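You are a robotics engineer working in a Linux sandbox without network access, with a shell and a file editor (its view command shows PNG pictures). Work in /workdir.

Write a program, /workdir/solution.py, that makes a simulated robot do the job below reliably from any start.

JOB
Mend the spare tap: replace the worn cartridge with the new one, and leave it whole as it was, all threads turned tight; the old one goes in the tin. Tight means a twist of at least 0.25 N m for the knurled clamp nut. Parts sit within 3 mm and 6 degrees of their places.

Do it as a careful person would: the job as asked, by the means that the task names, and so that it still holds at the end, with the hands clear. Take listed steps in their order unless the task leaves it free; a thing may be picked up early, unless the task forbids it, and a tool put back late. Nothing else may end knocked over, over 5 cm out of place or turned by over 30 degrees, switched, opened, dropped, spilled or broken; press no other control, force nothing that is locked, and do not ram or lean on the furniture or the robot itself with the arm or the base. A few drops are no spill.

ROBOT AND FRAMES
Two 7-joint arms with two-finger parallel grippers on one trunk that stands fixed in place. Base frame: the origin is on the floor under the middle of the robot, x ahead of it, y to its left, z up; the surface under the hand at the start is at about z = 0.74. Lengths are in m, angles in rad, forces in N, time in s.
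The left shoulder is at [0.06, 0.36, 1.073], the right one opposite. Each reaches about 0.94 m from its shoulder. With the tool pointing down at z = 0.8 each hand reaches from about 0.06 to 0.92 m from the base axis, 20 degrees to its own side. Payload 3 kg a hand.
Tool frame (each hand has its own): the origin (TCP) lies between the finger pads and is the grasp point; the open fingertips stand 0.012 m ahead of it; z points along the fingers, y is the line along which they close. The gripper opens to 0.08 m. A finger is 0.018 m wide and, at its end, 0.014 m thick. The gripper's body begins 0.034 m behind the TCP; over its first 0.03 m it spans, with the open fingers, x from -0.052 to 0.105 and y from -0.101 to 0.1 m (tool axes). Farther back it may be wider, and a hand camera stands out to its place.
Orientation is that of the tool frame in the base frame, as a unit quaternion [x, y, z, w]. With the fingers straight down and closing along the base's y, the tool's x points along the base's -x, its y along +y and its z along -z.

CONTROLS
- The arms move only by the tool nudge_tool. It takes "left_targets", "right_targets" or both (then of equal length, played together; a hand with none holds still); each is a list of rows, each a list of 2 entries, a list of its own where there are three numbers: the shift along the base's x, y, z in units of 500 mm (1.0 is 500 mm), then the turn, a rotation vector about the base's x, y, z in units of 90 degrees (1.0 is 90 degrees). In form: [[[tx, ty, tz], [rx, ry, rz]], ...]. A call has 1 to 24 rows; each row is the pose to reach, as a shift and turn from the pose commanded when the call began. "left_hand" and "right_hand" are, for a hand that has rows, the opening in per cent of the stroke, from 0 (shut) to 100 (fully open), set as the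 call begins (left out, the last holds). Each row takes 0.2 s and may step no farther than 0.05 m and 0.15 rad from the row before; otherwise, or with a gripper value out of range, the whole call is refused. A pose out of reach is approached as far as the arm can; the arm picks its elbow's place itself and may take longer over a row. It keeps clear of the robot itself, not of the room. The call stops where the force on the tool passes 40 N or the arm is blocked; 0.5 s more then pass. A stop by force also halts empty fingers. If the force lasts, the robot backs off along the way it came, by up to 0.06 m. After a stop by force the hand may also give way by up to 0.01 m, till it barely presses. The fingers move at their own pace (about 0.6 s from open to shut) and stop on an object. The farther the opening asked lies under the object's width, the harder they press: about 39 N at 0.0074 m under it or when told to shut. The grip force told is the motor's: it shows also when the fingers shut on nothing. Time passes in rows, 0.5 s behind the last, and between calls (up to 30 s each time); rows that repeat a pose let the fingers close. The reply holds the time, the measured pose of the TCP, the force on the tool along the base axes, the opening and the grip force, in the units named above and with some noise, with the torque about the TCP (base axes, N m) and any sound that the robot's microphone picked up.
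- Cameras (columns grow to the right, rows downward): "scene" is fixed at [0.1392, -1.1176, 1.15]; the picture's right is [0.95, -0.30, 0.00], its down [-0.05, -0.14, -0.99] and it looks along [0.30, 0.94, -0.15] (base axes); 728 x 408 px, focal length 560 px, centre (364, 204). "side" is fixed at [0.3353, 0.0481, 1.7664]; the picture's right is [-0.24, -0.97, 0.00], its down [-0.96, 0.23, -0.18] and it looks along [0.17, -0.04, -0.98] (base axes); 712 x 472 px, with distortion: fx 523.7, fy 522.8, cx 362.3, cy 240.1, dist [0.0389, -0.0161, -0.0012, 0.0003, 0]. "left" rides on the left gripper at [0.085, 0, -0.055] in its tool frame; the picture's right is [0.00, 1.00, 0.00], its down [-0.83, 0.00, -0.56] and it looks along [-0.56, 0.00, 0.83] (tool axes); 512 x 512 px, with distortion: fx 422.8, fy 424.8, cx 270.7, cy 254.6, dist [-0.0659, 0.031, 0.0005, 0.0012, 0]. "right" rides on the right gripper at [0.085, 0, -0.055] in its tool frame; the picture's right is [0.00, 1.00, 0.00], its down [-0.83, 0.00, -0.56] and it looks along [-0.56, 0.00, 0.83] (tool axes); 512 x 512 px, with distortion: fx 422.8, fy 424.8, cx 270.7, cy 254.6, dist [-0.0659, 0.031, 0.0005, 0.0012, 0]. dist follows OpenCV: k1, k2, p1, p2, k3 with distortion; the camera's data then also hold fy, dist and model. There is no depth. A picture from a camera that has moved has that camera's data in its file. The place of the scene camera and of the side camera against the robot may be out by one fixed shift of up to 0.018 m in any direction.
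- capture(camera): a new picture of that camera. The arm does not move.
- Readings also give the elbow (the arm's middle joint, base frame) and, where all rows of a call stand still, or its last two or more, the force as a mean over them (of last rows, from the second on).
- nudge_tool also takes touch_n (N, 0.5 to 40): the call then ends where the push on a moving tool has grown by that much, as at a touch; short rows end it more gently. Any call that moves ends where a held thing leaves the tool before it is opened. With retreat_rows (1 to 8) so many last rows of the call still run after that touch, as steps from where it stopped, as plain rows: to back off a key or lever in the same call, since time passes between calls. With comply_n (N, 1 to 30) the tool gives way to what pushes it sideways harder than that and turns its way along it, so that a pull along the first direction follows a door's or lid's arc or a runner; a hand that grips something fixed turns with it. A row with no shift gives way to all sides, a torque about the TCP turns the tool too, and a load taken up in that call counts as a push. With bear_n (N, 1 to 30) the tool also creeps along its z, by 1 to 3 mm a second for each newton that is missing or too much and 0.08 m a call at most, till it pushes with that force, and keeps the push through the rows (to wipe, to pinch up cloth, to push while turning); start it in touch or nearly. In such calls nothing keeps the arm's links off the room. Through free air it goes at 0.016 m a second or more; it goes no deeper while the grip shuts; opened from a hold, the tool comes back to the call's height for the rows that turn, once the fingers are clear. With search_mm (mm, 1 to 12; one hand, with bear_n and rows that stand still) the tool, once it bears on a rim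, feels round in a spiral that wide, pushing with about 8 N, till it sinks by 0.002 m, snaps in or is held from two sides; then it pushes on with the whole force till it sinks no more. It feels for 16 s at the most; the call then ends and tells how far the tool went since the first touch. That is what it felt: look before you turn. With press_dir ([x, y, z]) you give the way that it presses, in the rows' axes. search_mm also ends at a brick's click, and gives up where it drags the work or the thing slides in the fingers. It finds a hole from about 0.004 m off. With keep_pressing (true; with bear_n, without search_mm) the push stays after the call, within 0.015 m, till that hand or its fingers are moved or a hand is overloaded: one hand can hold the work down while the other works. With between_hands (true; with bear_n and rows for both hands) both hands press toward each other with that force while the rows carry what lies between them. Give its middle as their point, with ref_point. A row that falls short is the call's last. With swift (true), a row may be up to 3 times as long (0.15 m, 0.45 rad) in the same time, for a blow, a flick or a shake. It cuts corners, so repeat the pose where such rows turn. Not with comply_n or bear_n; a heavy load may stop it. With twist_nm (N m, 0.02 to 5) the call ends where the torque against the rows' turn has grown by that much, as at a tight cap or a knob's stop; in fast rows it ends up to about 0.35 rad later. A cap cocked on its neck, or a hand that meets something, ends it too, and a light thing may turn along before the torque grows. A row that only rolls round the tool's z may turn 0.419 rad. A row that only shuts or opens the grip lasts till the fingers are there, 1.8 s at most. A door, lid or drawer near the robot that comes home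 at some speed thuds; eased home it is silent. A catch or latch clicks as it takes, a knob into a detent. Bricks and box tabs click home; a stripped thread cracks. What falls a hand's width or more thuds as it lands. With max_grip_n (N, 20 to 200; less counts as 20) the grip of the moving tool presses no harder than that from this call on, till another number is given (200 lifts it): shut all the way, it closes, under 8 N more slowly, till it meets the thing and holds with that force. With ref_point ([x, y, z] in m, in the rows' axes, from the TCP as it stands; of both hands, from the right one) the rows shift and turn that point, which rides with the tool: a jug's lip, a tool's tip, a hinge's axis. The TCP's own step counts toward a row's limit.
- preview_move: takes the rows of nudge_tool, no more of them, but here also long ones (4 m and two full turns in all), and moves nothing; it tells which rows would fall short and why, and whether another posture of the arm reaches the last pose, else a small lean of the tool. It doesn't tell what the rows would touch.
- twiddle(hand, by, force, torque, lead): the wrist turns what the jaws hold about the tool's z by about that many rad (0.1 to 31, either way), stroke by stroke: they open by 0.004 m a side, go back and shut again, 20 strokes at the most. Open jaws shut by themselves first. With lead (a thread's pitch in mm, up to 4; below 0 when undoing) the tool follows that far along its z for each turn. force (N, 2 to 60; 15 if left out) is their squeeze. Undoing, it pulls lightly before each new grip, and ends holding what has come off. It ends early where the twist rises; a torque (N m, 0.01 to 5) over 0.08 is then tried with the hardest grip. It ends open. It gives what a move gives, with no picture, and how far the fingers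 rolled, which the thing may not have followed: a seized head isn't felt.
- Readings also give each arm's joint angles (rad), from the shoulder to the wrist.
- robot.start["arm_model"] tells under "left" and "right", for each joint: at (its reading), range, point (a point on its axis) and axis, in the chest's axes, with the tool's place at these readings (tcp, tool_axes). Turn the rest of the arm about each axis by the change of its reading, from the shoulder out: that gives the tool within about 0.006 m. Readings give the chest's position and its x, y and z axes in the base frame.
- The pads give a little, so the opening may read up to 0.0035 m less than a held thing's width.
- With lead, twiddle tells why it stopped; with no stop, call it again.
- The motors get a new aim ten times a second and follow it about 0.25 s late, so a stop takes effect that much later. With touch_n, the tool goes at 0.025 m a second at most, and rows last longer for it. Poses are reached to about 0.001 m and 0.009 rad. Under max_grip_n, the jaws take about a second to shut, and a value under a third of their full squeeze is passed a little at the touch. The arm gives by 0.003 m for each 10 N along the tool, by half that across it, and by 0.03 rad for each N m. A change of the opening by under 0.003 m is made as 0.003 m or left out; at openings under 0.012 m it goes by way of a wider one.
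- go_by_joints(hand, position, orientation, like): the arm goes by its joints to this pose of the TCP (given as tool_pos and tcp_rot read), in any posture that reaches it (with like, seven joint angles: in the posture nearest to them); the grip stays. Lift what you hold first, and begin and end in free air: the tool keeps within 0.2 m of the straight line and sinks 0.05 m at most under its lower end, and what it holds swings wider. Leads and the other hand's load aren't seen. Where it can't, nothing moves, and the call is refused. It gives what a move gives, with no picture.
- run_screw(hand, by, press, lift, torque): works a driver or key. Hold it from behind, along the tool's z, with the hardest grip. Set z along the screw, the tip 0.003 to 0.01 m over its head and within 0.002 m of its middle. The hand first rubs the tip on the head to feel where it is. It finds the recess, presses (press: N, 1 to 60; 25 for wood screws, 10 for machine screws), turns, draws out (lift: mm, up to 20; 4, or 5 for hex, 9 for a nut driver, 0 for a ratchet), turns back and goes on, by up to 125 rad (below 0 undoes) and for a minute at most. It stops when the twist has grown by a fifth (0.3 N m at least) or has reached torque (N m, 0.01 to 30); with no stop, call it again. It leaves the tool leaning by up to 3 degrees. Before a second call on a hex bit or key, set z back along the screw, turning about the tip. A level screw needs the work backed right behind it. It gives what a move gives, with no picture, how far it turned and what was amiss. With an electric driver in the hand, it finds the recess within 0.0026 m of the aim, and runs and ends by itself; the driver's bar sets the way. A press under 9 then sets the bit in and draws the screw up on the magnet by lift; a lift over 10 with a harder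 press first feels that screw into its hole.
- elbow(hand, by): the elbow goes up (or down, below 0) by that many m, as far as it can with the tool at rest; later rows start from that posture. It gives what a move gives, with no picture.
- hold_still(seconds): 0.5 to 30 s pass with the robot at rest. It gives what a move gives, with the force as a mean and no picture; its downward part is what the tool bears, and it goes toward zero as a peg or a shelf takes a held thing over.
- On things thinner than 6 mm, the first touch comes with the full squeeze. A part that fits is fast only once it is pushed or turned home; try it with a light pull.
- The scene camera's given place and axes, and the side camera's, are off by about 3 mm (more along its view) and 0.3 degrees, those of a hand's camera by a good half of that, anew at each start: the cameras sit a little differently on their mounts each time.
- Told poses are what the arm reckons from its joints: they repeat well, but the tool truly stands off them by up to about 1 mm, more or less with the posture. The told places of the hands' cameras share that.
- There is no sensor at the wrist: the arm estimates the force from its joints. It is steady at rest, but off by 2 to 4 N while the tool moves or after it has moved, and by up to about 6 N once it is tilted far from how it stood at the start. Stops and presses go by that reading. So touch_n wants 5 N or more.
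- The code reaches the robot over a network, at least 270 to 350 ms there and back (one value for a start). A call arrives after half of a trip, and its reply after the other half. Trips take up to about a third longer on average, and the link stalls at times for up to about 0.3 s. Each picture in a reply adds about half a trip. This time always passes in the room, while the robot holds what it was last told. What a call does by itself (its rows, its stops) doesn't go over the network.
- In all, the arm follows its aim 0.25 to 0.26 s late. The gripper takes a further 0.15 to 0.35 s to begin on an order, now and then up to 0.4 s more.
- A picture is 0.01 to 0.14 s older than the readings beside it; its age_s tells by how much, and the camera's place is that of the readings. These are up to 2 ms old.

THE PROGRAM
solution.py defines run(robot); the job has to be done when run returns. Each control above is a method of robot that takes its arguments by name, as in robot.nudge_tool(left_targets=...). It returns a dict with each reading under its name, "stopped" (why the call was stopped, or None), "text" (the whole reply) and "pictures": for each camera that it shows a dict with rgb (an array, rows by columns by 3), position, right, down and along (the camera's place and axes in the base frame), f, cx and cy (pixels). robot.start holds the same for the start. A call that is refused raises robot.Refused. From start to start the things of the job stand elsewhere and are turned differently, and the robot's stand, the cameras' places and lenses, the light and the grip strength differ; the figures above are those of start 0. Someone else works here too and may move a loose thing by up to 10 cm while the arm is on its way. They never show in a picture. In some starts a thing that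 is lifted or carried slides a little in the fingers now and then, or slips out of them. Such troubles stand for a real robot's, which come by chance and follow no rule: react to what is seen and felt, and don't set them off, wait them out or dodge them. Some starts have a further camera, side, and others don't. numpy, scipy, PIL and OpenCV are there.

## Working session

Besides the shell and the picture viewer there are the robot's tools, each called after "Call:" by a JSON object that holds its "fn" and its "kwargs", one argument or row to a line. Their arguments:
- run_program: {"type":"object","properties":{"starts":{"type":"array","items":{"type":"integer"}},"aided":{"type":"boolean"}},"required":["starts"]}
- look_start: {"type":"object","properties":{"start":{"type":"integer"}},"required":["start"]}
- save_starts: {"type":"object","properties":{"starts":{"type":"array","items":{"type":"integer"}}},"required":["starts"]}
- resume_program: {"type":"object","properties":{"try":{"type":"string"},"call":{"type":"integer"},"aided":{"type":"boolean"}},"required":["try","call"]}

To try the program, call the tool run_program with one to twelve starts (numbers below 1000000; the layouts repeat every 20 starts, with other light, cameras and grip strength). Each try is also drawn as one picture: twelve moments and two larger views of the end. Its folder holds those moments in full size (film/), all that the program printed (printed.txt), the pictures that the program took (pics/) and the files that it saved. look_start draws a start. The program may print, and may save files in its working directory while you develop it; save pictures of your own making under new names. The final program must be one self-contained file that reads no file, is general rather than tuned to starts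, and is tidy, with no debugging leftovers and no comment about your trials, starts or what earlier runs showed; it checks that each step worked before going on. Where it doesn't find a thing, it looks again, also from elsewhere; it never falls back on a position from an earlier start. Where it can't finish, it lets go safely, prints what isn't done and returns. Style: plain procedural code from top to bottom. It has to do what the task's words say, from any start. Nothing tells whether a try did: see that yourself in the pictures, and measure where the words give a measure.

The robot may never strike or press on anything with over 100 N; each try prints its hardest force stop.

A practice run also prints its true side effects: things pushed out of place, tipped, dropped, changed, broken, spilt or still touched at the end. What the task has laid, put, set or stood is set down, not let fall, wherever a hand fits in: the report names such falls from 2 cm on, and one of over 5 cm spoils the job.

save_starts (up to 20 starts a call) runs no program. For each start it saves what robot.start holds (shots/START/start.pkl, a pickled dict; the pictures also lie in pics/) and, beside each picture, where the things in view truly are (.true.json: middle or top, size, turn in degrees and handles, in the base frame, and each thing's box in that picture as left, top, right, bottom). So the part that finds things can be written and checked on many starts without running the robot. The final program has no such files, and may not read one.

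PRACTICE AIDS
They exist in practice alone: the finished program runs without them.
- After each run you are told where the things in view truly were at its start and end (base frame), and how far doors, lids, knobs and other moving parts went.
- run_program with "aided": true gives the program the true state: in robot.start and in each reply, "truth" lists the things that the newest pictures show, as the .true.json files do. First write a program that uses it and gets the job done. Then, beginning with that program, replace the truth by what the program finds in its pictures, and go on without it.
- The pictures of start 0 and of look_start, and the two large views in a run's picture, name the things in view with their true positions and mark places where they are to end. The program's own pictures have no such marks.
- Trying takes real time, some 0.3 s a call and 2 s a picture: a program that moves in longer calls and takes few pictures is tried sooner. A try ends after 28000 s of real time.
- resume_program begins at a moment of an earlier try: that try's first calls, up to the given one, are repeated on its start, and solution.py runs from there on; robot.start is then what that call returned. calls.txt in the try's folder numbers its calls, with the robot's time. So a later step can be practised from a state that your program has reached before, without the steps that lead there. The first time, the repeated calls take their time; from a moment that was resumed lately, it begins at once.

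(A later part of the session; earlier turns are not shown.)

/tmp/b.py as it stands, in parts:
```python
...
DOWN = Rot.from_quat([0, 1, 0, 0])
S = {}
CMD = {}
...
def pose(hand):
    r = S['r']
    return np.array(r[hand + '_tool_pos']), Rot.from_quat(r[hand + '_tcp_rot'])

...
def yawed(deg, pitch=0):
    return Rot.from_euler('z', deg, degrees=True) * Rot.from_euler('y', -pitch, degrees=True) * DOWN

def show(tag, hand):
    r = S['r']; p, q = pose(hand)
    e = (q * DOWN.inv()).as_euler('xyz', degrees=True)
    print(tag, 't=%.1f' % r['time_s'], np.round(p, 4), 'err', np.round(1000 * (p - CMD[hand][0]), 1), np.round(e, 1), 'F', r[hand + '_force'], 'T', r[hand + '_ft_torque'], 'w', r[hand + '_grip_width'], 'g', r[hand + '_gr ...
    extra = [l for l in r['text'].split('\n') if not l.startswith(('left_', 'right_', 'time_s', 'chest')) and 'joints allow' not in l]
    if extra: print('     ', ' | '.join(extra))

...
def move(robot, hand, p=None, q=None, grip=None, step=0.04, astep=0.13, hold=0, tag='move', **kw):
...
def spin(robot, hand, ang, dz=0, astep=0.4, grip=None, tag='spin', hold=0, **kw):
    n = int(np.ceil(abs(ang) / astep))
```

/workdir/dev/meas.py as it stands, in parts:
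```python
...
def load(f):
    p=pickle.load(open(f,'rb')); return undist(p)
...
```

View /tmp/a.png

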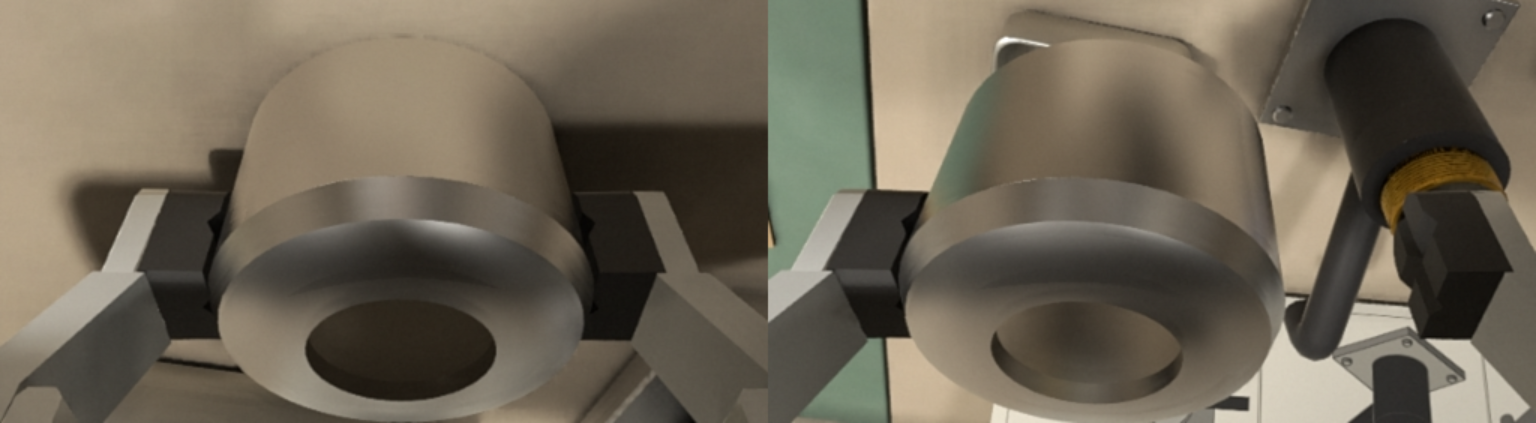

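```bash
cd /workdir
grep -E " 21[0-6]\.[0-9] s" runs/017_start12/calls.txt; cat /tmp/b.py > solution.py && cat >> solution.py <<'E'

def dome(robot):
    r = robot.capture(camera='right')
    t = [t for t in r['truth'] if 'dome' in t['name']][0]
    return np.array(t['centre']), t['yaw'] + 90, t['tilt']

def run(robot):
    global show
    h = 'right'
    S['r'] = robot.hold_still(seconds=0.5)
    for x in ('left', 'right'): CMD[x] = pose(x)
    loud = show; show = lambda *a: None
    P = CMD[h][0].copy()
    def stuck():
        c, y, t = dome(robot)
        return np.linalg.norm(c[:2] - pose(h)[0][:2]) > 0.004
    def free():
        for way in ('again', 'down', 'roll', 'again', 'down', 'roll'):
            p, q = CMD[h]
            if way == 'again':
                move(robot, h, grip=64); move(robot, h, grip=99)
            if way == 'down':
                move(robot, h, p - Z * 0.008, step=0.002); move(robot, h, p)
            if way == 'roll':
                move(robot, h, grip=64); move(robot, h, p - Z * 0.004, hold=1); spin(robot, h, 0.3, grip=99); move(robot, h, p, q)
            if not stuck(): return way
        return None
    move(robot, h, grip=99)
    print('first', stuck(), free())
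    for rel, grip in [(0, 0), (0, 66.5), (5, 0), (11, 0), (17, 0)]:
        res = []
        for k in range(14):
            c, y, t = dome(robot)
            if t > 5: return
            move(robot, h, [*c[:2], 0.765], yawed(y + rel), hold=1)
            move(robot, h, grip=grip)
            w, g = S['r'][h + '_grip_width'], S['r'][h + '_grasp_force']
            move(robot, h, [*P[:2], 0.769], yawed(13), step=0.01)
            move(robot, h, [*P[:2], 0.7635], step=0.003)
            move(robot, h, grip=99)
            s = stuck()
            res.append(str(free()) if s else '-')
            if res[-1] == 'None': print(rel, grip, res); return
        print(rel, grip, w, g, res)
    print('.' * 2000)
E
```

```text
137 210.4 s nudge_tool
138 212.8 s nudge_tool
139 213.2 s capture
140 214.6 s nudge_tool
141 216.4 s nudge_tool
142 216.8 s capture
```

Call:
{"fn": "resume_program", "kwargs": {
  "try": "017_start12",
  "call": 139,
  "aided": true
}}

```text
start 12: the program ran to its end; ended at 317 s after 91 calls; force stops 0; side effects: st cover is still touched; picture: runs/018_start12/film.png
truly, at the start (base frame, m): new cartridge middle [0.554, 0.099, 0.776], turned -168.0 degrees; dome cover middle [0.583, 0.0, 0.842], turned -90.0 degrees; spare tap lever middle [0.55, 0.0, 0.876], turned -90.0 degrees; scrap tray top [0.648, -0.135, 0.744], turned -90.0 degrees; swivel spout middle [0.53, 0.282, 0.825], turned -90.0 degrees; filter housing middle [0.673, 0.29, 0.798], turned -90.0 degrees; tin middle [0.648, -0.135, 0.753], turned -90.0 degrees; brown pizza box left lid wing middle [0.629, -0.44, 0.741], turned to 0.0 degrees (shut 90.0, open 0.0); brown pizza box lid flap middle [0.735, -0.331, 0.741], turned to 0.0 degrees (shut 90.0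, open 0.0); filter housing middle [0.673, 0.38, 0.798], turned -90.0 degrees; spout holder middle [0.548, 0.282, 0.751], turned -90.0 degrees; brown pizza box lid middle [0.735, -0.443, 0.741], turned to 0.0 degrees (shut 90.0, open 0.0); leaflet middle [0.867, 0.059, 0.873], turned -85.0 degrees; centring ring middle [0.433, 0.294, 0.746], turned -90.0 degrees; filter housing middle [0.673, 0.47, 0.798], turned -90.0 degrees
truly, at the end (base frame, m): new cartridge middle [0.554, 0.099, 0.776], turned -168.0 degrees; knurled clamp nut middle [0.454, 0.1, 0.753], turned 121.0 degrees; dome cover middle [0.502, -0.122, 0.759], turned -73.0 degrees; spare tap lever middle [0.44, -0.013, 0.753], turned -85.0 degrees; scrap tray top [0.648, -0.135, 0.744], turned -90.0 degrees; tin middle [0.648, -0.135, 0.753], turned -90.0 degrees; brown pizza box lid flap middle [0.735, -0.331, 0.741], turned to 0.0 degrees (shut 90.0, open 0.0); swivel spout middle [0.53, 0.282, 0.825], turned -90.0 degrees; centring ring middle [0.433, 0.372, 0.746], turned -90.0 degrees; centring ring middle [0.433, 0.45, 0.746], turned -90.0 degrees; centring ring middle [0.433, 0.294, 0.746], turned -90.0 degrees; housing seal middle [0.433, 0.551, 0.743], turned -90.0 degrees; brown pizza box lid middle [0.735, -0.443, 0.741], turned to 0.0 degrees (shut 90.0, open 0.0); leaflet middle [0.867, 0.059, 0.873], turned -85.0 degrees; filter base middle [0.553, 0.51, 0.763], turned -90.0 degrees; spout holder middle [0.548, 0.282, 0.751], turned -90.0 degrees
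truly, parts that move: brown pizza box left lid wing turns from 90 (shut) to 0 (open) degrees: 0 at the start, 0 to 0 on the way, 0 at the end; brown pizza box lid flap turns from 90 (shut) to 0 (open) degrees: 0 at the start, 0 to 0 on the way, 0 at the end; brown pizza box lid turns from 90 (shut) to 0 (open) degrees: 0 at the start, 0 to 0 on the way, 0 at the end
first True roll
0 0 ['again', 'roll', 'roll', '-', 'None']
```

```bash
cd /workdir && d=$(ls -d runs/* | tail -1); echo $d; cut -c1-235 $d/printed.txt | grep -v "^\.\.\." | head -20
```

```text
runs/018_start12
first True roll
0 0 ['again', 'roll', 'roll', '-', 'None']
```

```bash
cd /workdir && grep -E " 19[5-9]\.[0-9] s" runs/017_start12/calls.txt; python3 - <<'E'
s=open('solution.py').read()
a=s.index("    move(robot, h, grip=99)\n    print('first'")
s=s[:a]+'''    for rel, grip, z in [(0, 67.5, .765), (3, 67.5, .765), (7, 67.5, .765), (11, 67.5, .765), (0, 66, .765), (11, 0, .765), (7, 0, .765), (0, 0, .775), (0, 0, .758), (3, 0, .765)]:
        res = []
        for k in range(8):
            c, y, t = dome(robot)
            if t > 5: return
            move(robot, h, [*c[:2], z], yawed(y + rel), hold=1)
            move(robot, h, grip=grip)
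            w, g = S['r'][h + '_grip_width'], S['r'][h + '_grasp_force']
            move(robot, h, [*P[:2], z + 0.004], yawed(13), step=0.01)
            move(robot, h, [*P[:2], z - 0.0015], step=0.003)
            move(robot, h, grip=99)
            s = stuck()
            res.append(str(free() or free()) if s else '-')
            if res[-1] == 'None': print(rel, grip, z, w, g, res); return
        print(rel, grip, z, w, g, res)
    print('.' * 2000)
'''
open('solution.py','w').write(s)
E
```

```text
126 196.4 s nudge_tool
127 196.7 s capture
128 199.1 s nudge_tool
```

Call:
{"fn": "resume_program", "kwargs": {
  "try": "017_start12",
  "call": 127,
  "aided": true
}}

```text
start 12: the program ran to its end; ended at 349 s after 138 calls; force stops 0; side effects: st cover is still touched; picture: runs/019_start12/film.png
truly, at the start (base frame, m): new cartridge middle [0.554, 0.099, 0.776], turned -168.0 degrees; dome cover middle [0.583, 0.0, 0.842], turned -90.0 degrees; spare tap lever middle [0.55, 0.0, 0.876], turned -90.0 degrees; scrap tray top [0.648, -0.135, 0.744], turned -90.0 degrees; swivel spout middle [0.53, 0.282, 0.825], turned -90.0 degrees; filter housing middle [0.673, 0.29, 0.798], turned -90.0 degrees; tin middle [0.648, -0.135, 0.753], turned -90.0 degrees; brown pizza box left lid wing middle [0.629, -0.44, 0.741], turned to 0.0 degrees (shut 90.0, open 0.0); brown pizza box lid flap middle [0.735, -0.331, 0.741], turned to 0.0 degrees (shut 90.0, open 0.0); filter housing middle [0.673, 0.38, 0.798], turned -90.0 degrees; spout holder middle [0.548, 0.282, 0.751], turned -90.0 degrees; brown pizza box lid middle [0.735, -0.443, 0.741], turned to 0.0 degrees (shut 90.0, open 0.0); leaflet middle [0.867, 0.059, 0.873],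 turned -85.0 degrees; centring ring middle [0.433, 0.294, 0.746], turned -90.0 degrees; filter housing middle [0.673, 0.47, 0.798], turned -90.0 degrees
truly, at the end (base frame, m): new cartridge middle [0.554, 0.099, 0.776], turned -168.0 degrees; knurled clamp nut middle [0.454, 0.1, 0.753], turned 121.0 degrees; dome cover middle [0.508, -0.122, 0.759], turned -76.0 degrees; spare tap lever middle [0.44, -0.013, 0.753], turned -85.0 degrees; scrap tray top [0.648, -0.135, 0.744], turned -90.0 degrees; tin middle [0.648, -0.135, 0.753], turned -90.0 degrees; brown pizza box lid flap middle [0.735, -0.331, 0.741], turned to 0.0 degrees (shut 90.0, open 0.0); swivel spout middle [0.53, 0.282, 0.825], turned -90.0 degrees; centring ring middle [0.433, 0.372, 0.746], turned -90.0 degrees; centring ring middle [0.433, 0.45, 0.746], turned -90.0 degrees; centring ring middle [0.433, 0.294, 0.746], turned -90.0 degrees; housing seal middle [0.433, 0.551, 0.743], turned -90.0 degrees; brown pizza box lid middle [0.735, -0.443, 0.741], turned to 0.0 degrees (shut 90.0, open 0.0); leaflet middle [0.867, 0.059, 0.873], turned -85.0 degrees; filter base middle [0.553, 0.51, 0.763], turned -90.0 degrees; spout holder middle [0.548, 0.282, 0.751], turned -90.0 degrees
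truly, parts that move: brown pizza box left lid wing turns from 90 (shut) to 0 (open) degrees: 0 at the start, 0 to 0 on the way, 0 at the end; brown pizza box lid flap turns from 90 (shut) to 0 (open) degrees: 0 at the start, 0 to 0 on the way, 0 at the end; brown pizza box lid turns from 90 (shut) to 0 (open) degrees: 0 at the start, 0 to 0 on the way, 0 at the end
0 67.5 0.765 0.0566 12.3 ['again', '-', '-', '-', 'again', '-', '-', '-']
3 67.5 0.765 0.0562 9.9 ['-', '-', '-', '-', 'None']
```

```bash
cd /workdir && python3 - <<'E'
s=open('solution.py').read()
a=s.index("    def free():")
s=s[:a]+'''    def free():
        for way in ('rollx', 'rollx-', 'pitch', 'again', 'roll', 'up'):
            p, q = CMD[h]
            if way in ('rollx', 'rollx-', 'pitch'):
                w = {'rollx': [0.2, 0, 0], 'rollx-': [-0.2, 0, 0], 'pitch': [0, 0.25, 0]}[way]
                move(robot, h, p - Z * 0.002, q * Rot.from_rotvec(w), astep=0.05); move(robot, h, p, q)
            if way == 'again':
                move(robot, h, grip=64); move(robot, h, grip=99)
            if way == 'roll':
                move(robot, h, grip=64); move(robot, h, p - Z * 0.004, hold=1); spin(robot, h, 0.3, grip=99); move(robot, h, p, q)
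            if way == 'up':
                move(robot, h, grip=0); move(robot, h, p - Z * 0.012, step=0.003, grip=73); move(robot, h, p, q, grip=99)
            if not stuck(): return way
        return None
    for rel, grip, z in [(0, 0, .774), (0, 0, .770), (0, 'slow', .765), (0, 'max', .765), (11, 0, .765), (0, 0, .762), (0, 0, .756), (7, 0, .765), (0, 0, .765)]:
        res = []
        for k in range(8):
            c, y, t = dome(robot)
            if t > 5: print('tilt', t, res); return
            move(robot, h, [*c[:2], z], yawed(y + rel), hold=1)
            if grip == 'slow':
                move(robot, h, grip=75); move(robot, h, grip=70); move(robot, h, grip=64)
            elif grip == 'max':
                move(robot, h, grip=0, max_grip_n=20)
            else: move(robot, h, grip=grip, max_grip_n=200)
            w, g = S['r'][h + '_grip_width'], S['r'][h + '_grasp_force']
            move(robot, h, [*P[:2], z + 0.004], yawed(13), step=0.01)
            move(robot, h, [*P[:2], z - 0.0015], step=0.003)
            move(robot, h, grip=99)
            s = stuck()
            res.append(str(free() or free()) if s else '-')
            if res[-1] == 'None': print(rel, grip, z, w, g, res); return
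        print(rel, grip, z, w, g, res)
    print('.' * 1000)
'''
open('solution.py','w').write(s)
E
```

```text
(no output)
```

Call:
{"fn": "resume_program", "kwargs": {
  "try": "017_start12",
  "call": 127,
  "aided": true
}}

```text
start 12: the program ran to its end; ended at 919 s after 613 calls; force stops 0; side effects: none; picture: runs/020_start12/film.png
truly, at the start (base frame, m): new cartridge middle [0.554, 0.099, 0.776], turned -168.0 degrees; dome cover middle [0.583, 0.0, 0.842], turned -90.0 degrees; spare tap lever middle [0.55, 0.0, 0.876], turned -90.0 degrees; scrap tray top [0.648, -0.135, 0.744], turned -90.0 degrees; swivel spout middle [0.53, 0.282, 0.825], turned -90.0 degrees; filter housing middle [0.673, 0.29, 0.798], turned -90.0 degrees; tin middle [0.648, -0.135, 0.753], turned -90.0 degrees; brown pizza box left lid wing middle [0.629, -0.44, 0.741], turned to 0.0 degrees (shut 90.0, open 0.0); brown pizza box lid flap middle [0.735, -0.331, 0.741], turned to 0.0 degrees (shut 90.0, open 0.0); filter housing middle [0.673, 0.38, 0.798], turned -90.0 degrees; spout holder middle [0.548, 0.282, 0.751], turned -90.0 degrees; brown pizza box lid middle [0.735, -0.443, 0.741], turned to 0.0 degrees (shut 90.0, open 0.0); leaflet middle [0.867, 0.059, 0.873], turned -85.0 degrees; centring ring middle [0.433, 0.294, 0.746], turned -90.0 degrees; filter housing middle [0.673, 0.47, 0.798], turned -90.0 degrees
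truly, at the end (base frame, m): new cartridge middle [0.554, 0.099, 0.776], turned -168.0 degrees; knurled clamp nut middle [0.454, 0.1, 0.753], turned 121.0 degrees; dome cover middle [0.513, -0.12, 0.759], turned -77.0 degrees; spare tap lever middle [0.44, -0.013, 0.753], turned -85.0 degrees; worn cartridge middle [0.583, 0.0, 0.841], turned -90.0 degrees; scrap tray top [0.648, -0.135, 0.744], turned -90.0 degrees; tin middle [0.648, -0.135, 0.753], turned -90.0 degrees; brown pizza box lid flap middle [0.735, -0.331, 0.741], turned to 0.0 degrees (shut 90.0, open 0.0); swivel spout middle [0.53, 0.282, 0.825], turned -90.0 degrees; brown pizza box left lid wing middle [0.629, -0.44, 0.741], turned to 0.0 degrees (shut 90.0, open 0.0); centring ring middle [0.433, 0.372, 0.746], turned -90.0 degrees; centring ring middle [0.433, 0.45, 0.746], turned -90.0 degrees; centring ring middle [0.433, 0.294, 0.746], turned -90.0 degrees; housing seal middle [0.433, 0.551, 0.743], turned -90.0 degrees; brown pizza box lid middle [0.735, -0.443, 0.741], turned to 0.0 degrees (shut 90.0, open 0.0); leaflet middle [0.867, 0.059, 0.873], turned -85.0 degrees
truly, parts that move: brown pizza box left lid wing turns from 90 (shut) to 0 (open) degrees: 0 at the start, 0 to 0 on the way, 0 at the end; brown pizza box lid flap turns from 90 (shut) to 0 (open) degrees: 0 at the start, 0 to 0 on the way, 0 at the end; brown pizza box lid turns from 90 (shut) to 0 (open) degrees: 0 at the start, 0 to 0 on the way, 0 at the end
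0 0 0.774 0.0562 31.0 ['-', '-', '-', '-', '-', '-', '-', '-']
0 0 0.77 0.0562 31.4 ['again', 'again', '-', '-', '-', '-', '-', '-']
0 slow 0.765 0.0566 26.4 ['-', '-', '-', '-', '-', '-', '-', '-']
0 max 0.765 0.0566 18.3 ['-', '-', '-', '-', '-', '-', '-', '-']
11 0 0.765 0.0555 31.1 ['-', '-', '-', 'again', '-', '-', '-', '-']
0 0 0.762 0.0566 30.9 ['-', '-', '-', '-', '-', '-', '-', '-']
0 0 0.756 0.0566 30.6 ['-', '-', '-', '-', '-', '-', '-', '-']
7 0 0.765 0.0559 30.7 ['up', '-', 'again', '-', 'again', '-', '-', '-']
0 0 0.765 0.0562 31.1 ['-', '-', '-', '-', '-', '-', 'again', '-']
........................................................................................................................................................................................................................................................................................................................................................................................................................................................................................................................................................................................................................................................................................................................................................................................................................................................................................................................................................................................................................................
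```

```bash
cd /workdir
tail -n 5 runs/014_start5/calls.txt; python3 - <<'E'
import pickle
s=pickle.load(open('shots/0/start.pkl','rb'))
m=s['arm_model']['right']
print(m if not isinstance(m,dict) else {k:v for k,v in m.items()})
E
cat /tmp/b.py > solution.py && cat >> solution.py <<'E'

def R6(lx, ly, yaw):
    return Rot.from_rotvec([lx, ly, 0]) * Rot.from_euler('z', yaw) * DOWN

def run(robot):
    S['r'] = robot.hold_still(seconds=0.5)
    for x in ('left', 'right'): CMD[x] = pose(x)
    for h, sg in (('right', 1), ('left', -1)):
        move(robot, h, [CMD[h][0][0], CMD[h][0][1], 1.08], yawed(0))
        move(robot, h, [0.45, -sg * 0.2, 1.08], yawed(0))
    first = True
    for h, sg in (('right', 1), ('left', -1)):
        p0, q0 = CMD[h]
        for x in (0.40, 0.5):
          out = []
          for yaw in range(-135, 226, 45):
            P = np.array([x, -sg * 0.06, 1.05])
            rows = [[list((P - p0) * k / 0.5), list((R6(sg * k * np.pi / 2, 0, sg * k * np.radians(yaw)) * q0.inv()).as_rotvec() / (np.pi / 2))] for k in np.linspace(0, 1, 13)[1:]]
            r = robot.preview_move(**{h + '_targets': rows})
            if first or (yaw == -135 and x == 0.5 and h == 'left'): print(r); first = False
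            out.append((yaw, r['text'][:70]))
          print(h, x); [print('   ', o) for o in out]
    print('.' * 2000)
E
```

```text
132 210.6 s capture
133 212.7 s nudge_tool
134 214.5 s nudge_tool
135 217.4 s hold_still
136 217.8 s capture
{'at': [0.11467, 0.13195, 0.08919, 1.7668, -0.01187, 1.24355, 0.20857], 'range': [[-2.86234, 2.86234], [-1.72788, 1.72788], [-2.86234, 2.86234], [0.10472, 3.03687], [-2.86234, 2.86234], [-0.57596, 3.12414], [-3.64774, 2.07694]], 'point': [[0.06, -0.36, 0.0], [0.06, -0.36, 0.0], [0.1013, -0.3552, 0.3133], [0.1814, -0.3386, 0.3024], [0.5634, -0.2595, 0.2571], [0.5634, -0.2595, 0.2571], [0.6495, -0.2413, 0.1501]], 'axis': [[0.0, 0.0, 1.0], [-0.1143, 0.9934, 0.0], [0.1307, 0.015, 0.9913], [-0.2016, 0.9794, 0.0117], [0.9267, 0.1946, -0.3215], [-0.2053, 0.9787, 0.0005], [-0.0002, 0.0005, -1.0]], 'slides': [False, False, False, False, False, False, False], 'tcp': [0.6495, -0.2413, 0.0501], 'tool_axes': [[-1.0, 0.0018, 0.0002], [0.0018, 1.0, 0.0005], [-0.0002, 0.0005, -1.0]]}
```

Call:
{"fn": "resume_program", "kwargs": {
  "try": "014_start5",
  "call": 136,
  "aided": true
}}

```text
start 5: the program ran to its end; ended at 240 s after 41 calls; force stops 0; side effects: none; picture: runs/021_start5/film.png
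truly, at the start (base frame, m): new cartridge middle [0.347, -0.05, 0.776], turned 147.0 degrees; dome cover middle [0.533, 0.0, 0.842], turned -90.0 degrees; spare tap lever middle [0.5, 0.0, 0.876], turned -90.0 degrees; scrap tray top [0.534, 0.119, 0.744], turned -168.0 degrees; swivel spout middle [0.48, 0.282, 0.825], turned -90.0 degrees; filter housing middle [0.623, 0.29, 0.798], turned -90.0 degrees; filter housing middle [0.623, 0.38, 0.798], turned -90.0 degrees; spout holder middle [0.498, 0.282, 0.751], turned -90.0 degrees; tin middle [0.534, 0.119, 0.753], turned -168.0 degrees; filter housing middle [0.623, 0.47, 0.798], turned -90.0 degrees; centring ring middle [0.383, 0.294, 0.746], turned -90.0 degrees; leaflet middle [0.772, -0.006, 0.873], turned -86.0 degrees; centring ring middle [0.383, 0.372, 0.746], turned -90.0 degrees; filter base middle [0.503, 0.51, 0.763], turned -90.0 degrees
truly, at the end (base frame, m): new cartridge middle [0.533, 0.0, 0.841], turned 147.0 degrees; knurled clamp nut middle [0.529, -0.239, 0.753], turned -140.0 degrees; dome cover middle [0.413, 0.05, 0.759], turned -76.0 degrees; spare tap lever middle [0.422, -0.101, 0.753], turned -70.0 degrees; worn cartridge middle [0.534, 0.119, 0.78], turned -40.0 degrees; scrap tray top [0.534, 0.119, 0.744], turned -168.0 degrees; swivel spout middle [0.48, 0.282, 0.825], turned -90.0 degrees; filter housing middle [0.623, 0.29, 0.798], turned -90.0 degrees; spout holder middle [0.498, 0.282, 0.751], turned -90.0 degrees; centring ring middle [0.383, 0.294, 0.746], turned -90.0 degrees; tin middle [0.534, 0.119, 0.753], turned -168.0 degrees; filter housing middle [0.623, 0.38, 0.798], turned -90.0 degrees; centring ring middle [0.383, 0.372, 0.746], turned -90.0 degrees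; filter housing middle [0.623, 0.47, 0.798], turned -90.0 degrees; centring ring middle [0.383, 0.45, 0.746], turned -90.0 degrees; brown pizza box lid flap middle [0.685, -0.331, 0.741], turned to 0.0 degrees (shut 90.0, open 0.0)
truly, parts that move: brown pizza box left lid wing turns from 90 (shut) to 0 (open) degrees: 0 at the start, 0 to 0 on the way, 0 at the end; brown pizza box left back ear turns from 90 (shut) to 0 (open) degrees: 0 at the start, 0 to 0 on the way, 0 at the end; brown pizza box lid flap turns from 90 (shut) to 0 (open) degrees: 0 at the start, 0 to 0 on the way, 0 at the end; brown pizza box lid turns from 90 (shut) to 0 (open) degrees: 0 at the start, 0 to 0 on the way, 0 at the end
ves': 'turns', 'axis': [1.0, 0.0, 0.0], 'pivot': [0.685, -0.352, 0.741], 'now': 0.0, 'shut_open': [90.0, 0.0]}], 'pictures': {}}
left 0.5
    (-135, 'every row is in reach')
    (-90, 'every row is in reach')
    (-45, 'every row is in reach')
    (0, 'every row is in reach')
    (45, 'every row is in reach')
    (90, 'every row is in reach')
    (135, 'every row is in reach')
    (180, 'every row is in reach')
    (225, 'left hand would fall short: row 10 (row 10: joint 7 at its end (1 is a')
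................................................................................................................................................................................................................................................................................................................................................................................................................................................................................................................................................................................................................................................................................................................................................................................................................................................................................................................................................................................................................................................................................................................................................................................................................................................................................................................................................................................................................................................................................................................................................................................................................................................................................................................................................................................................................................................................................................................................................................................................................................................................................
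```

```bash
cd /workdir && d=$(ls -d runs/* | tail -1); echo $d; cut -c1-700 $d/printed.txt | grep -v "^\.\.\." | grep -v ^move | head -50
```

```text
runs/021_start5
{'stopped': None, 'text': 'every row is in reach', 'every row is in reach': '', 'truth': [{'name': 'new cartridge', 'centre': [0.533, 0.0, 0.841], 'size': [0.035, 0.035, 0.072], 'yaw': 147.0, 'tilt': 0, 'foot_top_z': [0.805, 0.877]}, {'name': 'knurled clamp nut', 'centre': [0.529, -0.239, 0.753], 'size': [0.049, 0.049, 0.025], 'yaw': -140.0, 'tilt': 180, 'foot_top_z': [0.74, 0.765]}, {'name': 'dome cover', 'centre': [0.413, 0.05, 0.759], 'size': [0.057, 0.057, 0.037], 'yaw': -76.0, 'tilt': 0, 'foot_top_z': [0.74, 0.777]}, {'name': 'spare tap lever', 'centre': [0.422, -0.101, 0.753], 'size': [0.036, 0.102, 0.026], 'yaw': -70.0, 'tilt': 0, 'foot_top_z': [0.74, 0.766]}, {'name': 'worn cartridge
right 0.4
    (-135, 'every row is in reach')
    (-90, 'every row is in reach')
    (-45, 'every row is in reach')
    (0, 'every row is in reach')
    (45, 'every row is in reach')
    (90, 'every row is in reach')
    (135, 'every row is in reach')
    (180, 'every row is in reach')
    (225, 'right hand would fall short: row 10 (row 10: joint 7 at its end (1 is ')
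right 0.5
    (-135, 'every row is in reach')
    (-90, 'every row is in reach')
    (-45, 'every row is in reach')
    (0, 'every row is in reach')
    (45, 'every row is in reach')
    (90, 'every row is in reach')
    (135, 'every row is in reach')
    (180, 'every row is in reach')
    (225, 'right hand would fall short: row 10 (row 10: joint 7 at its end (1 is ')
left 0.4
    (-135, 'every row is in reach')
    (-90, 'every row is in reach')
    (-45, 'every row is in reach')
    (0, 'every row is in reach')
    (45, 'every row is in reach')
    (90, 'every row is in reach')
    (135, 'every row is in reach')
    (180, 'every row is in reach')
    (225, 'left hand would fall short: row 10 (row 10: joint 7 at its end (1 is a')
{'stopped': None, 'text': 'every row is in reach', 'every row is in reach': '', 'truth': [{'name': 'new cartridge', 'centre': [0.533, 0.0, 0.841], 'size': [0.035, 0.035, 0.072], 'yaw': 147.0, 'tilt': 0, 'foot_top_z': [0.805, 0.877]}, {'name': 'knurled clamp nut', 'centre': [0.529, -0.239, 0.753], 'size': [0.049, 0.049, 0.025], 'yaw': -140.0, 'tilt': 180, 'foot_top_z': [0.74, 0.765]}, {'name': 'dome cover', 'centre': [0.413, 0.05, 0.759], 'size': [0.057, 0.057, 0.037], 'yaw': -76.0, 'tilt': 0, 'foot_top_z': [0.74, 0.777]}, {'name': 'spare tap lever', 'centre': [0.422, -0.101, 0.753], 'size': [0.036, 0.102, 0.026], 'yaw': -70.0, 'tilt': 0, 'foot_top_z': [0.74, 0.766]}, {'name': 'worn cartridge
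left 0.5
    (-135, 'every row is in reach')
    (-90, 'every row is in reach')
    (-45, 'every row is in reach')
    (0, 'every row is in reach')
    (45, 'every row is in reach')
    (90, 'every row is in reach')
    (135, 'every row is in reach')
    (180, 'every row is in reach')
    (225, 'left hand would fall short: row 10 (row 10: joint 7 at its end (1 is a')
```

```bash
cd /workdir && cat /tmp/b.py > solution.py && cat >> solution.py <<'E'

def R6(lx, ly, yaw):
    return Rot.from_rotvec([lx, ly, 0]) * Rot.from_euler('z', yaw) * DOWN

def nut(robot, cam, tag):
    r = robot.capture(camera=cam)
    print('    ', tag, [(t['centre'], t['yaw'], t['tilt']) for t in r['truth'] if 'nut' in t['name']])
    pickle.dump(dict(pic=r['pictures'][cam], truth=r['truth'], hand=cam, tag=tag, pos=S['r'].get(cam + '_tool_pos'), rot=S['r'].get(cam + '_tcp_rot'), w=S['r'].get(cam + '_grip_width')), open('v_%s.pkl' % tag, 'wb'))
    cv2.imwrite('%s.png' % tag, r['pictures'][cam]['rgb'][..., ::-1])

def run(robot):
    S['r'] = robot.hold_still(seconds=0.5)
    for x in ('left', 'right'): CMD[x] = pose(x)
    A, B = 'right', 'left'
    move(robot, A, [0.529, -0.239, 0.9], yawed(0), grip=90)
    move(robot, A, [0.529, -0.239, 0.76], step=0.025, hold=1)
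    nut(robot, A, 'at')
    move(robot, A, grip=0)
    move(robot, A, [0.529, -0.239, 1.0])
    X = np.array([0.42, -0.05, 1.04])
    move(robot, A, X, R6(np.pi / 2, 0, np.radians(45)), hold=1)
    nut(robot, A, 'a_held')
    move(robot, B, X + [0, 0.12, 0], R6(-np.pi / 2, 0, np.radians(45)), grip=90, hold=1)
    nut(robot, B, 'b_far'); nut(robot, 'scene', 's_far')
    move(robot, B, X + [0, 0.05, 0], step=0.02, hold=1)
    nut(robot, B, 'b_near')
    move(robot, B, X + [0, 0.015, 0], step=0.005, hold=1, touch_n=8)
    nut(robot, B, 'b_at'); nut(robot, 'scene', 's_at')
    move(robot, B, grip=0); show('A', A)
    move(robot, A, grip=90); show('B', B)
    move(robot, A, X - [0, 0.12, 0], step=0.02)
    nut(robot, B, 'b_held')
    move(robot, A, [0.36, -0.4, 1.08], yawed(0))
    move(robot, B, [0.533, 0, 0.95], yawed(0), hold=1)
    nut(robot, B, 'b_over')
    print('.' * 2000)
E
```

```text
(no output)
```

Call:
{"fn": "resume_program", "kwargs": {
  "try": "014_start5",
  "call": 136,
  "aided": true
}}

```text
start 5: the program ran to its end; ended at 257 s after 23 calls; force stops 0; side effects: st nut is still touched; picture: runs/022_start5/film.png
truly, at the start (base frame, m): new cartridge middle [0.347, -0.05, 0.776], turned 147.0 degrees; dome cover middle [0.533, 0.0, 0.842], turned -90.0 degrees; spare tap lever middle [0.5, 0.0, 0.876], turned -90.0 degrees; scrap tray top [0.534, 0.119, 0.744], turned -168.0 degrees; swivel spout middle [0.48, 0.282, 0.825], turned -90.0 degrees; filter housing middle [0.623, 0.29, 0.798], turned -90.0 degrees; filter housing middle [0.623, 0.38, 0.798], turned -90.0 degrees; spout holder middle [0.498, 0.282, 0.751], turned -90.0 degrees; tin middle [0.534, 0.119, 0.753], turned -168.0 degrees; filter housing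 middle [0.623, 0.47, 0.798], turned -90.0 degrees; centring ring middle [0.383, 0.294, 0.746], turned -90.0 degrees; leaflet middle [0.772, -0.006, 0.873], turned -86.0 degrees; centring ring middle [0.383, 0.372, 0.746], turned -90.0 degrees; filter base middle [0.503, 0.51, 0.763], turned -90.0 degrees
truly, at the end (base frame, m): new cartridge middle [0.533, 0.0, 0.841], turned 147.0 degrees; knurled clamp nut middle [0.533, 0.0, 0.943], turned 50.0 degrees; dome cover middle [0.413, 0.05, 0.759], turned -76.0 degrees; spare tap lever middle [0.422, -0.101, 0.753], turned -70.0 degrees; worn cartridge middle [0.534, 0.119, 0.78], turned -40.0 degrees; scrap tray top [0.534, 0.119, 0.744], turned -168.0 degrees; tin middle [0.534, 0.119, 0.753], turned -168.0 degrees; leaflet middle [0.772, -0.006, 0.873], turned -86.0 degrees; swivel spout middle [0.48, 0.282, 0.825], turned -90.0 degrees; filter housing middle [0.623, 0.29, 0.798], turned -90.0 degrees; spout holder middle [0.498, 0.282, 0.751], turned -90.0 degrees; centring ring middle [0.383, 0.294, 0.746], turned -90.0 degrees; brown pizza box left lid wing middle [0.579, -0.44, 0.741], turned to 0.0 degrees (shut 90.0, open 0.0); filter housing middle [0.623, 0.38, 0.798], turned -90.0 degrees; brown pizza box lid flap middle [0.685, -0.331, 0.741], turned to 0.0 degrees (shut 90.0, open 0.0); brown pizza box left back ear middle [0.569, -0.56, 0.741], turned to 0.0 degrees (shut 90.0, open 0.0)
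truly, parts that move: brown pizza box lid flap turns from 90 (shut) to 0 (open) degrees: 0 at the start, 0 to 0 on the way, 0 at the end; brown pizza box lid turns from 90 (shut) to 0 (open) degrees: 0 at the start, 0 to 0 on the way, 0 at the end; brown pizza box right lid wing turns from 90 (shut) to 0 (open) degrees: 0 at the start, 0 to 0 on the way, 0 at the end; brown pizza box left lid wing turns from 90 (shut) to 0 (open) degrees: 0 at the start, 0 to 0 on the way, 0 at the end; brown pizza box left back ear turns from 90 (shut) to 0 (open) degrees: 0 at the start, 0 to 0 on the way, 0 at the end
04  1.0402] err [ 0.6 -0.4  0.2] [ 89.7 -44.8   0. ] F [-3.4, 6.6, -0.3] T [0.13, 0.1, -0.36] w 0.072 g 0.1 j7 -1.798
     b_held [([0.42, -0.042, 1.04], -179.0, 90)]
move t=252.8 [ 0.3597 -0.4007  1.0807] err [-0.3 -0.7  0.7] [ 0.  -0.2  0. ] F [-1.8, 1.1, 1.2] T [0.02, -0.22, -0.04] w 0.072 g 0.1 j7 -0.552
move t=256.7 [ 0.5334 -0.      0.9502] err [ 0.4 -0.   0.2] [ 0.1  0.  -0.2] F [-0.2, -0.8, 1.9] T [0.18, -0.14, -0.03] w 0.049 g 41.9 j7 0.588
     b_over [([0.533, 0.0, 0.943], 50.0, 0)]
.......................................................................................................................................................................................................................................................................................................................................................................................................................................................................................................................................................................................................................................................................................................................................................................................................................................................................................................................................................................................................................................................................................................................................................................................................................................................................................................................................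.........................................................................................................................................................................................................................................................................................................................................................................................................................................................................................................................................................................................................................................................................................................................................
```

```bash
cd /workdir && d=$(ls -d runs/* | tail -1); echo $d; cut -c1-200 $d/printed.txt | grep -v "^\.\.\." | sed -e 's/ T \[[^]]*\]//' | head -50; python3 - $d <<'E'
import sys,cv2,numpy as np
d=sys.argv[1]
a=np.hstack([cv2.resize(cv2.imread(f'{d}/{t}.png'),(364,364)) for t in ('a_held','b_far','b_at','b_held')])
b=np.hstack([cv2.imread(f'{d}/{t}.png') for t in ('s_far','s_at')])
cv2.imwrite('/tmp/a.png',np.vstack([a,b]))
E
```

```text
runs/022_start5
move t=220.6 [ 0.5291 -0.2388  0.9003] err [0.1 0.2 0.3] [ 0.3 -0.   0.1] F [0.0, 2.1, 0.8] w 0.0722 g 0.0 j7 0.37
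move t=222.9 [ 0.529  -0.2391  0.76  ] err [ 0.  -0.1  0. ] [0.1 0.1 0.1] F [0.6, 0.4, 0.1] w 0.0722 g 0.1 j7 0.744
     at [([0.529, -0.239, 0.753], -140.0, 180)]
move t=225.4 [ 0.529  -0.2392  0.7602] err [ 0.  -0.2  0.2] [0.  0.  0.1] F [0.3, 0.3, 0.0] w 0.049 g 41.9 j7 0.744
move t=227.4 [ 0.5285 -0.2392  0.9997] err [-0.5 -0.2 -0.3] [0.1 0.1 0. ] F [-0.7, 1.7, 0.2] w 0.049 g 42.5 j7 0.148
move t=231.3 [ 0.4203 -0.0507  1.0397] err [ 0.3 -0.7 -0.3] [ 89.9 -45.    0.1] F [-2.6, 5.1, -2.3] w 0.049 g 41.4 j7 -1.803
     a_held [([0.419, -0.042, 1.04], -179.0, 90)]
move t=235.7 [0.4202 0.0699 1.0403] err [ 0.2 -0.1  0.3] [-90.3  44.9  -0.1] F [2.6, 3.8, -0.5] w 0.072 g 0.0 j7 -0.244
     b_far [([0.419, -0.042, 1.04], -178.0, 90)]
     s_far [([0.419, -0.042, 1.04], -178.0, 90)]
move t=238.5 [ 0.42   -0.0001  1.0403] err [ 0.  -0.1  0.3] [-90.3  44.9  -0.1] F [0.8, 2.2, -0.9] w 0.072 g 0.2 j7 -0.258
     b_near [([0.419, -0.042, 1.04], -178.0, 90)]
move t=241.7 [ 0.4204 -0.0353  1.0402] err [ 0.4 -0.3  0.2] [-90.3  44.9  -0.1] F [1.5, 1.4, 0.0] w 0.072 g 0.0 j7 -0.264
     b_at [([0.419, -0.042, 1.04], -178.0, 90)]
     s_at [([0.419, -0.042, 1.04], -178.0, 90)]
move t=244.8 [ 0.4202 -0.0353  1.0399] err [ 0.2 -0.3 -0.1] [-90.3  44.9  -0.1] F [1.0, 1.5, 0.2] w 0.049 g 42.4 j7 -0.265
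A t=244.8 [ 0.4203 -0.0505  1.04  ] err [ 0.3 -0.5  0. ] [ 89.9 -44.9   0. ] F [-3.3, 6.3, -0.3] w 0.049 g 42.4 j7 -1.801
move t=246.3 [ 0.4203 -0.0505  1.04  ] err [ 0.3 -0.5  0. ] [ 89.9 -44.9   0. ] F [-3.5, 6.1, 0.6] w 0.072 g 0.1 j7 -1.801
B t=246.3 [ 0.4203 -0.0353  1.0397] err [ 0.3 -0.3 -0.3] [-90.2  44.9   0.1] F [1.5, 1.3, 0.3] w 0.049 g 42.2 j7 -0.265
move t=248.4 [ 0.4206 -0.1704  1.0402] err [ 0.6 -0.4  0.2] [ 89.7 -44.8   0. ] F [-3.4, 6.6, -0.3] w 0.072 g 0.1 j7 -1.798
     b_held [([0.42, -0.042, 1.04], -179.0, 90)]
move t=252.8 [ 0.3597 -0.4007  1.0807] err [-0.3 -0.7  0.7] [ 0.  -0.2  0. ] F [-1.8, 1.1, 1.2] w 0.072 g 0.1 j7 -0.552
move t=256.7 [ 0.5334 -0.      0.9502] err [ 0.4 -0.   0.2] [ 0.1  0.  -0.2] F [-0.2, -0.8, 1.9] w 0.049 g 41.9 j7 0.588
     b_over [([0.533, 0.0, 0.943], 50.0, 0)]
```

View /tmp/a.png

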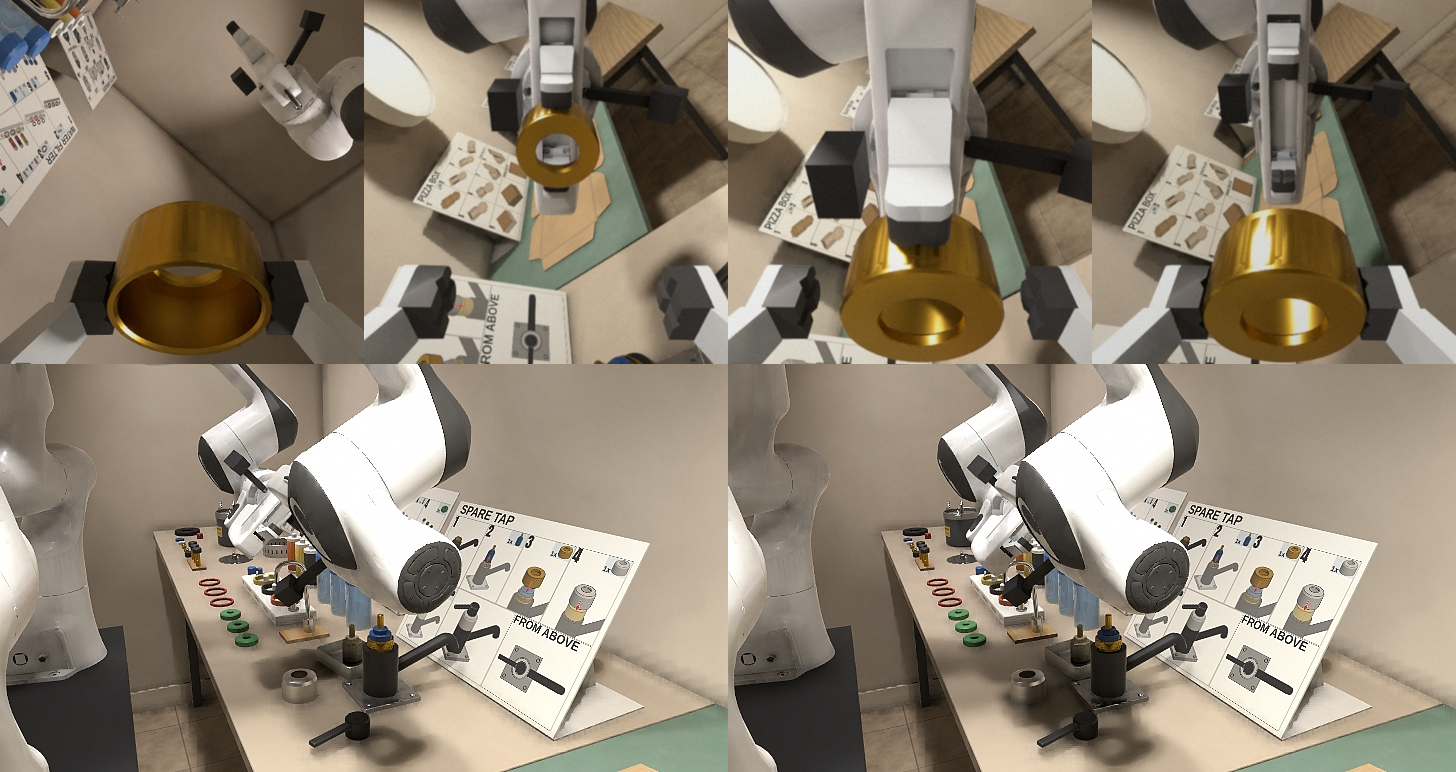

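```bash
cd /workdir
python3 - <<'E'
import pickle,glob,cv2,numpy as np
def L(p,i=0): 
    f=sorted(glob.glob(p))[i]; return pickle.load(open(f,'rb'))['pic']['rgb'][...,::-1]
ims=[L('runs/017_start12/v*_at_dome.pkl',-1),L('runs/017_start10/v*_low_lever.pkl'),L('runs/013_start1/v*_at_lever.pkl'),
     L('runs/013_start1/v*_low_new.pkl'),L('runs/013_start1/v*_held_new.pkl',2),L('runs/013_start1/v*_held_new.pkl',1)]
cv2.imwrite('/tmp/a.png',np.vstack([np.hstack(ims[:3]),np.hstack(ims[3:])]))
E
```

```text
(no output)
```

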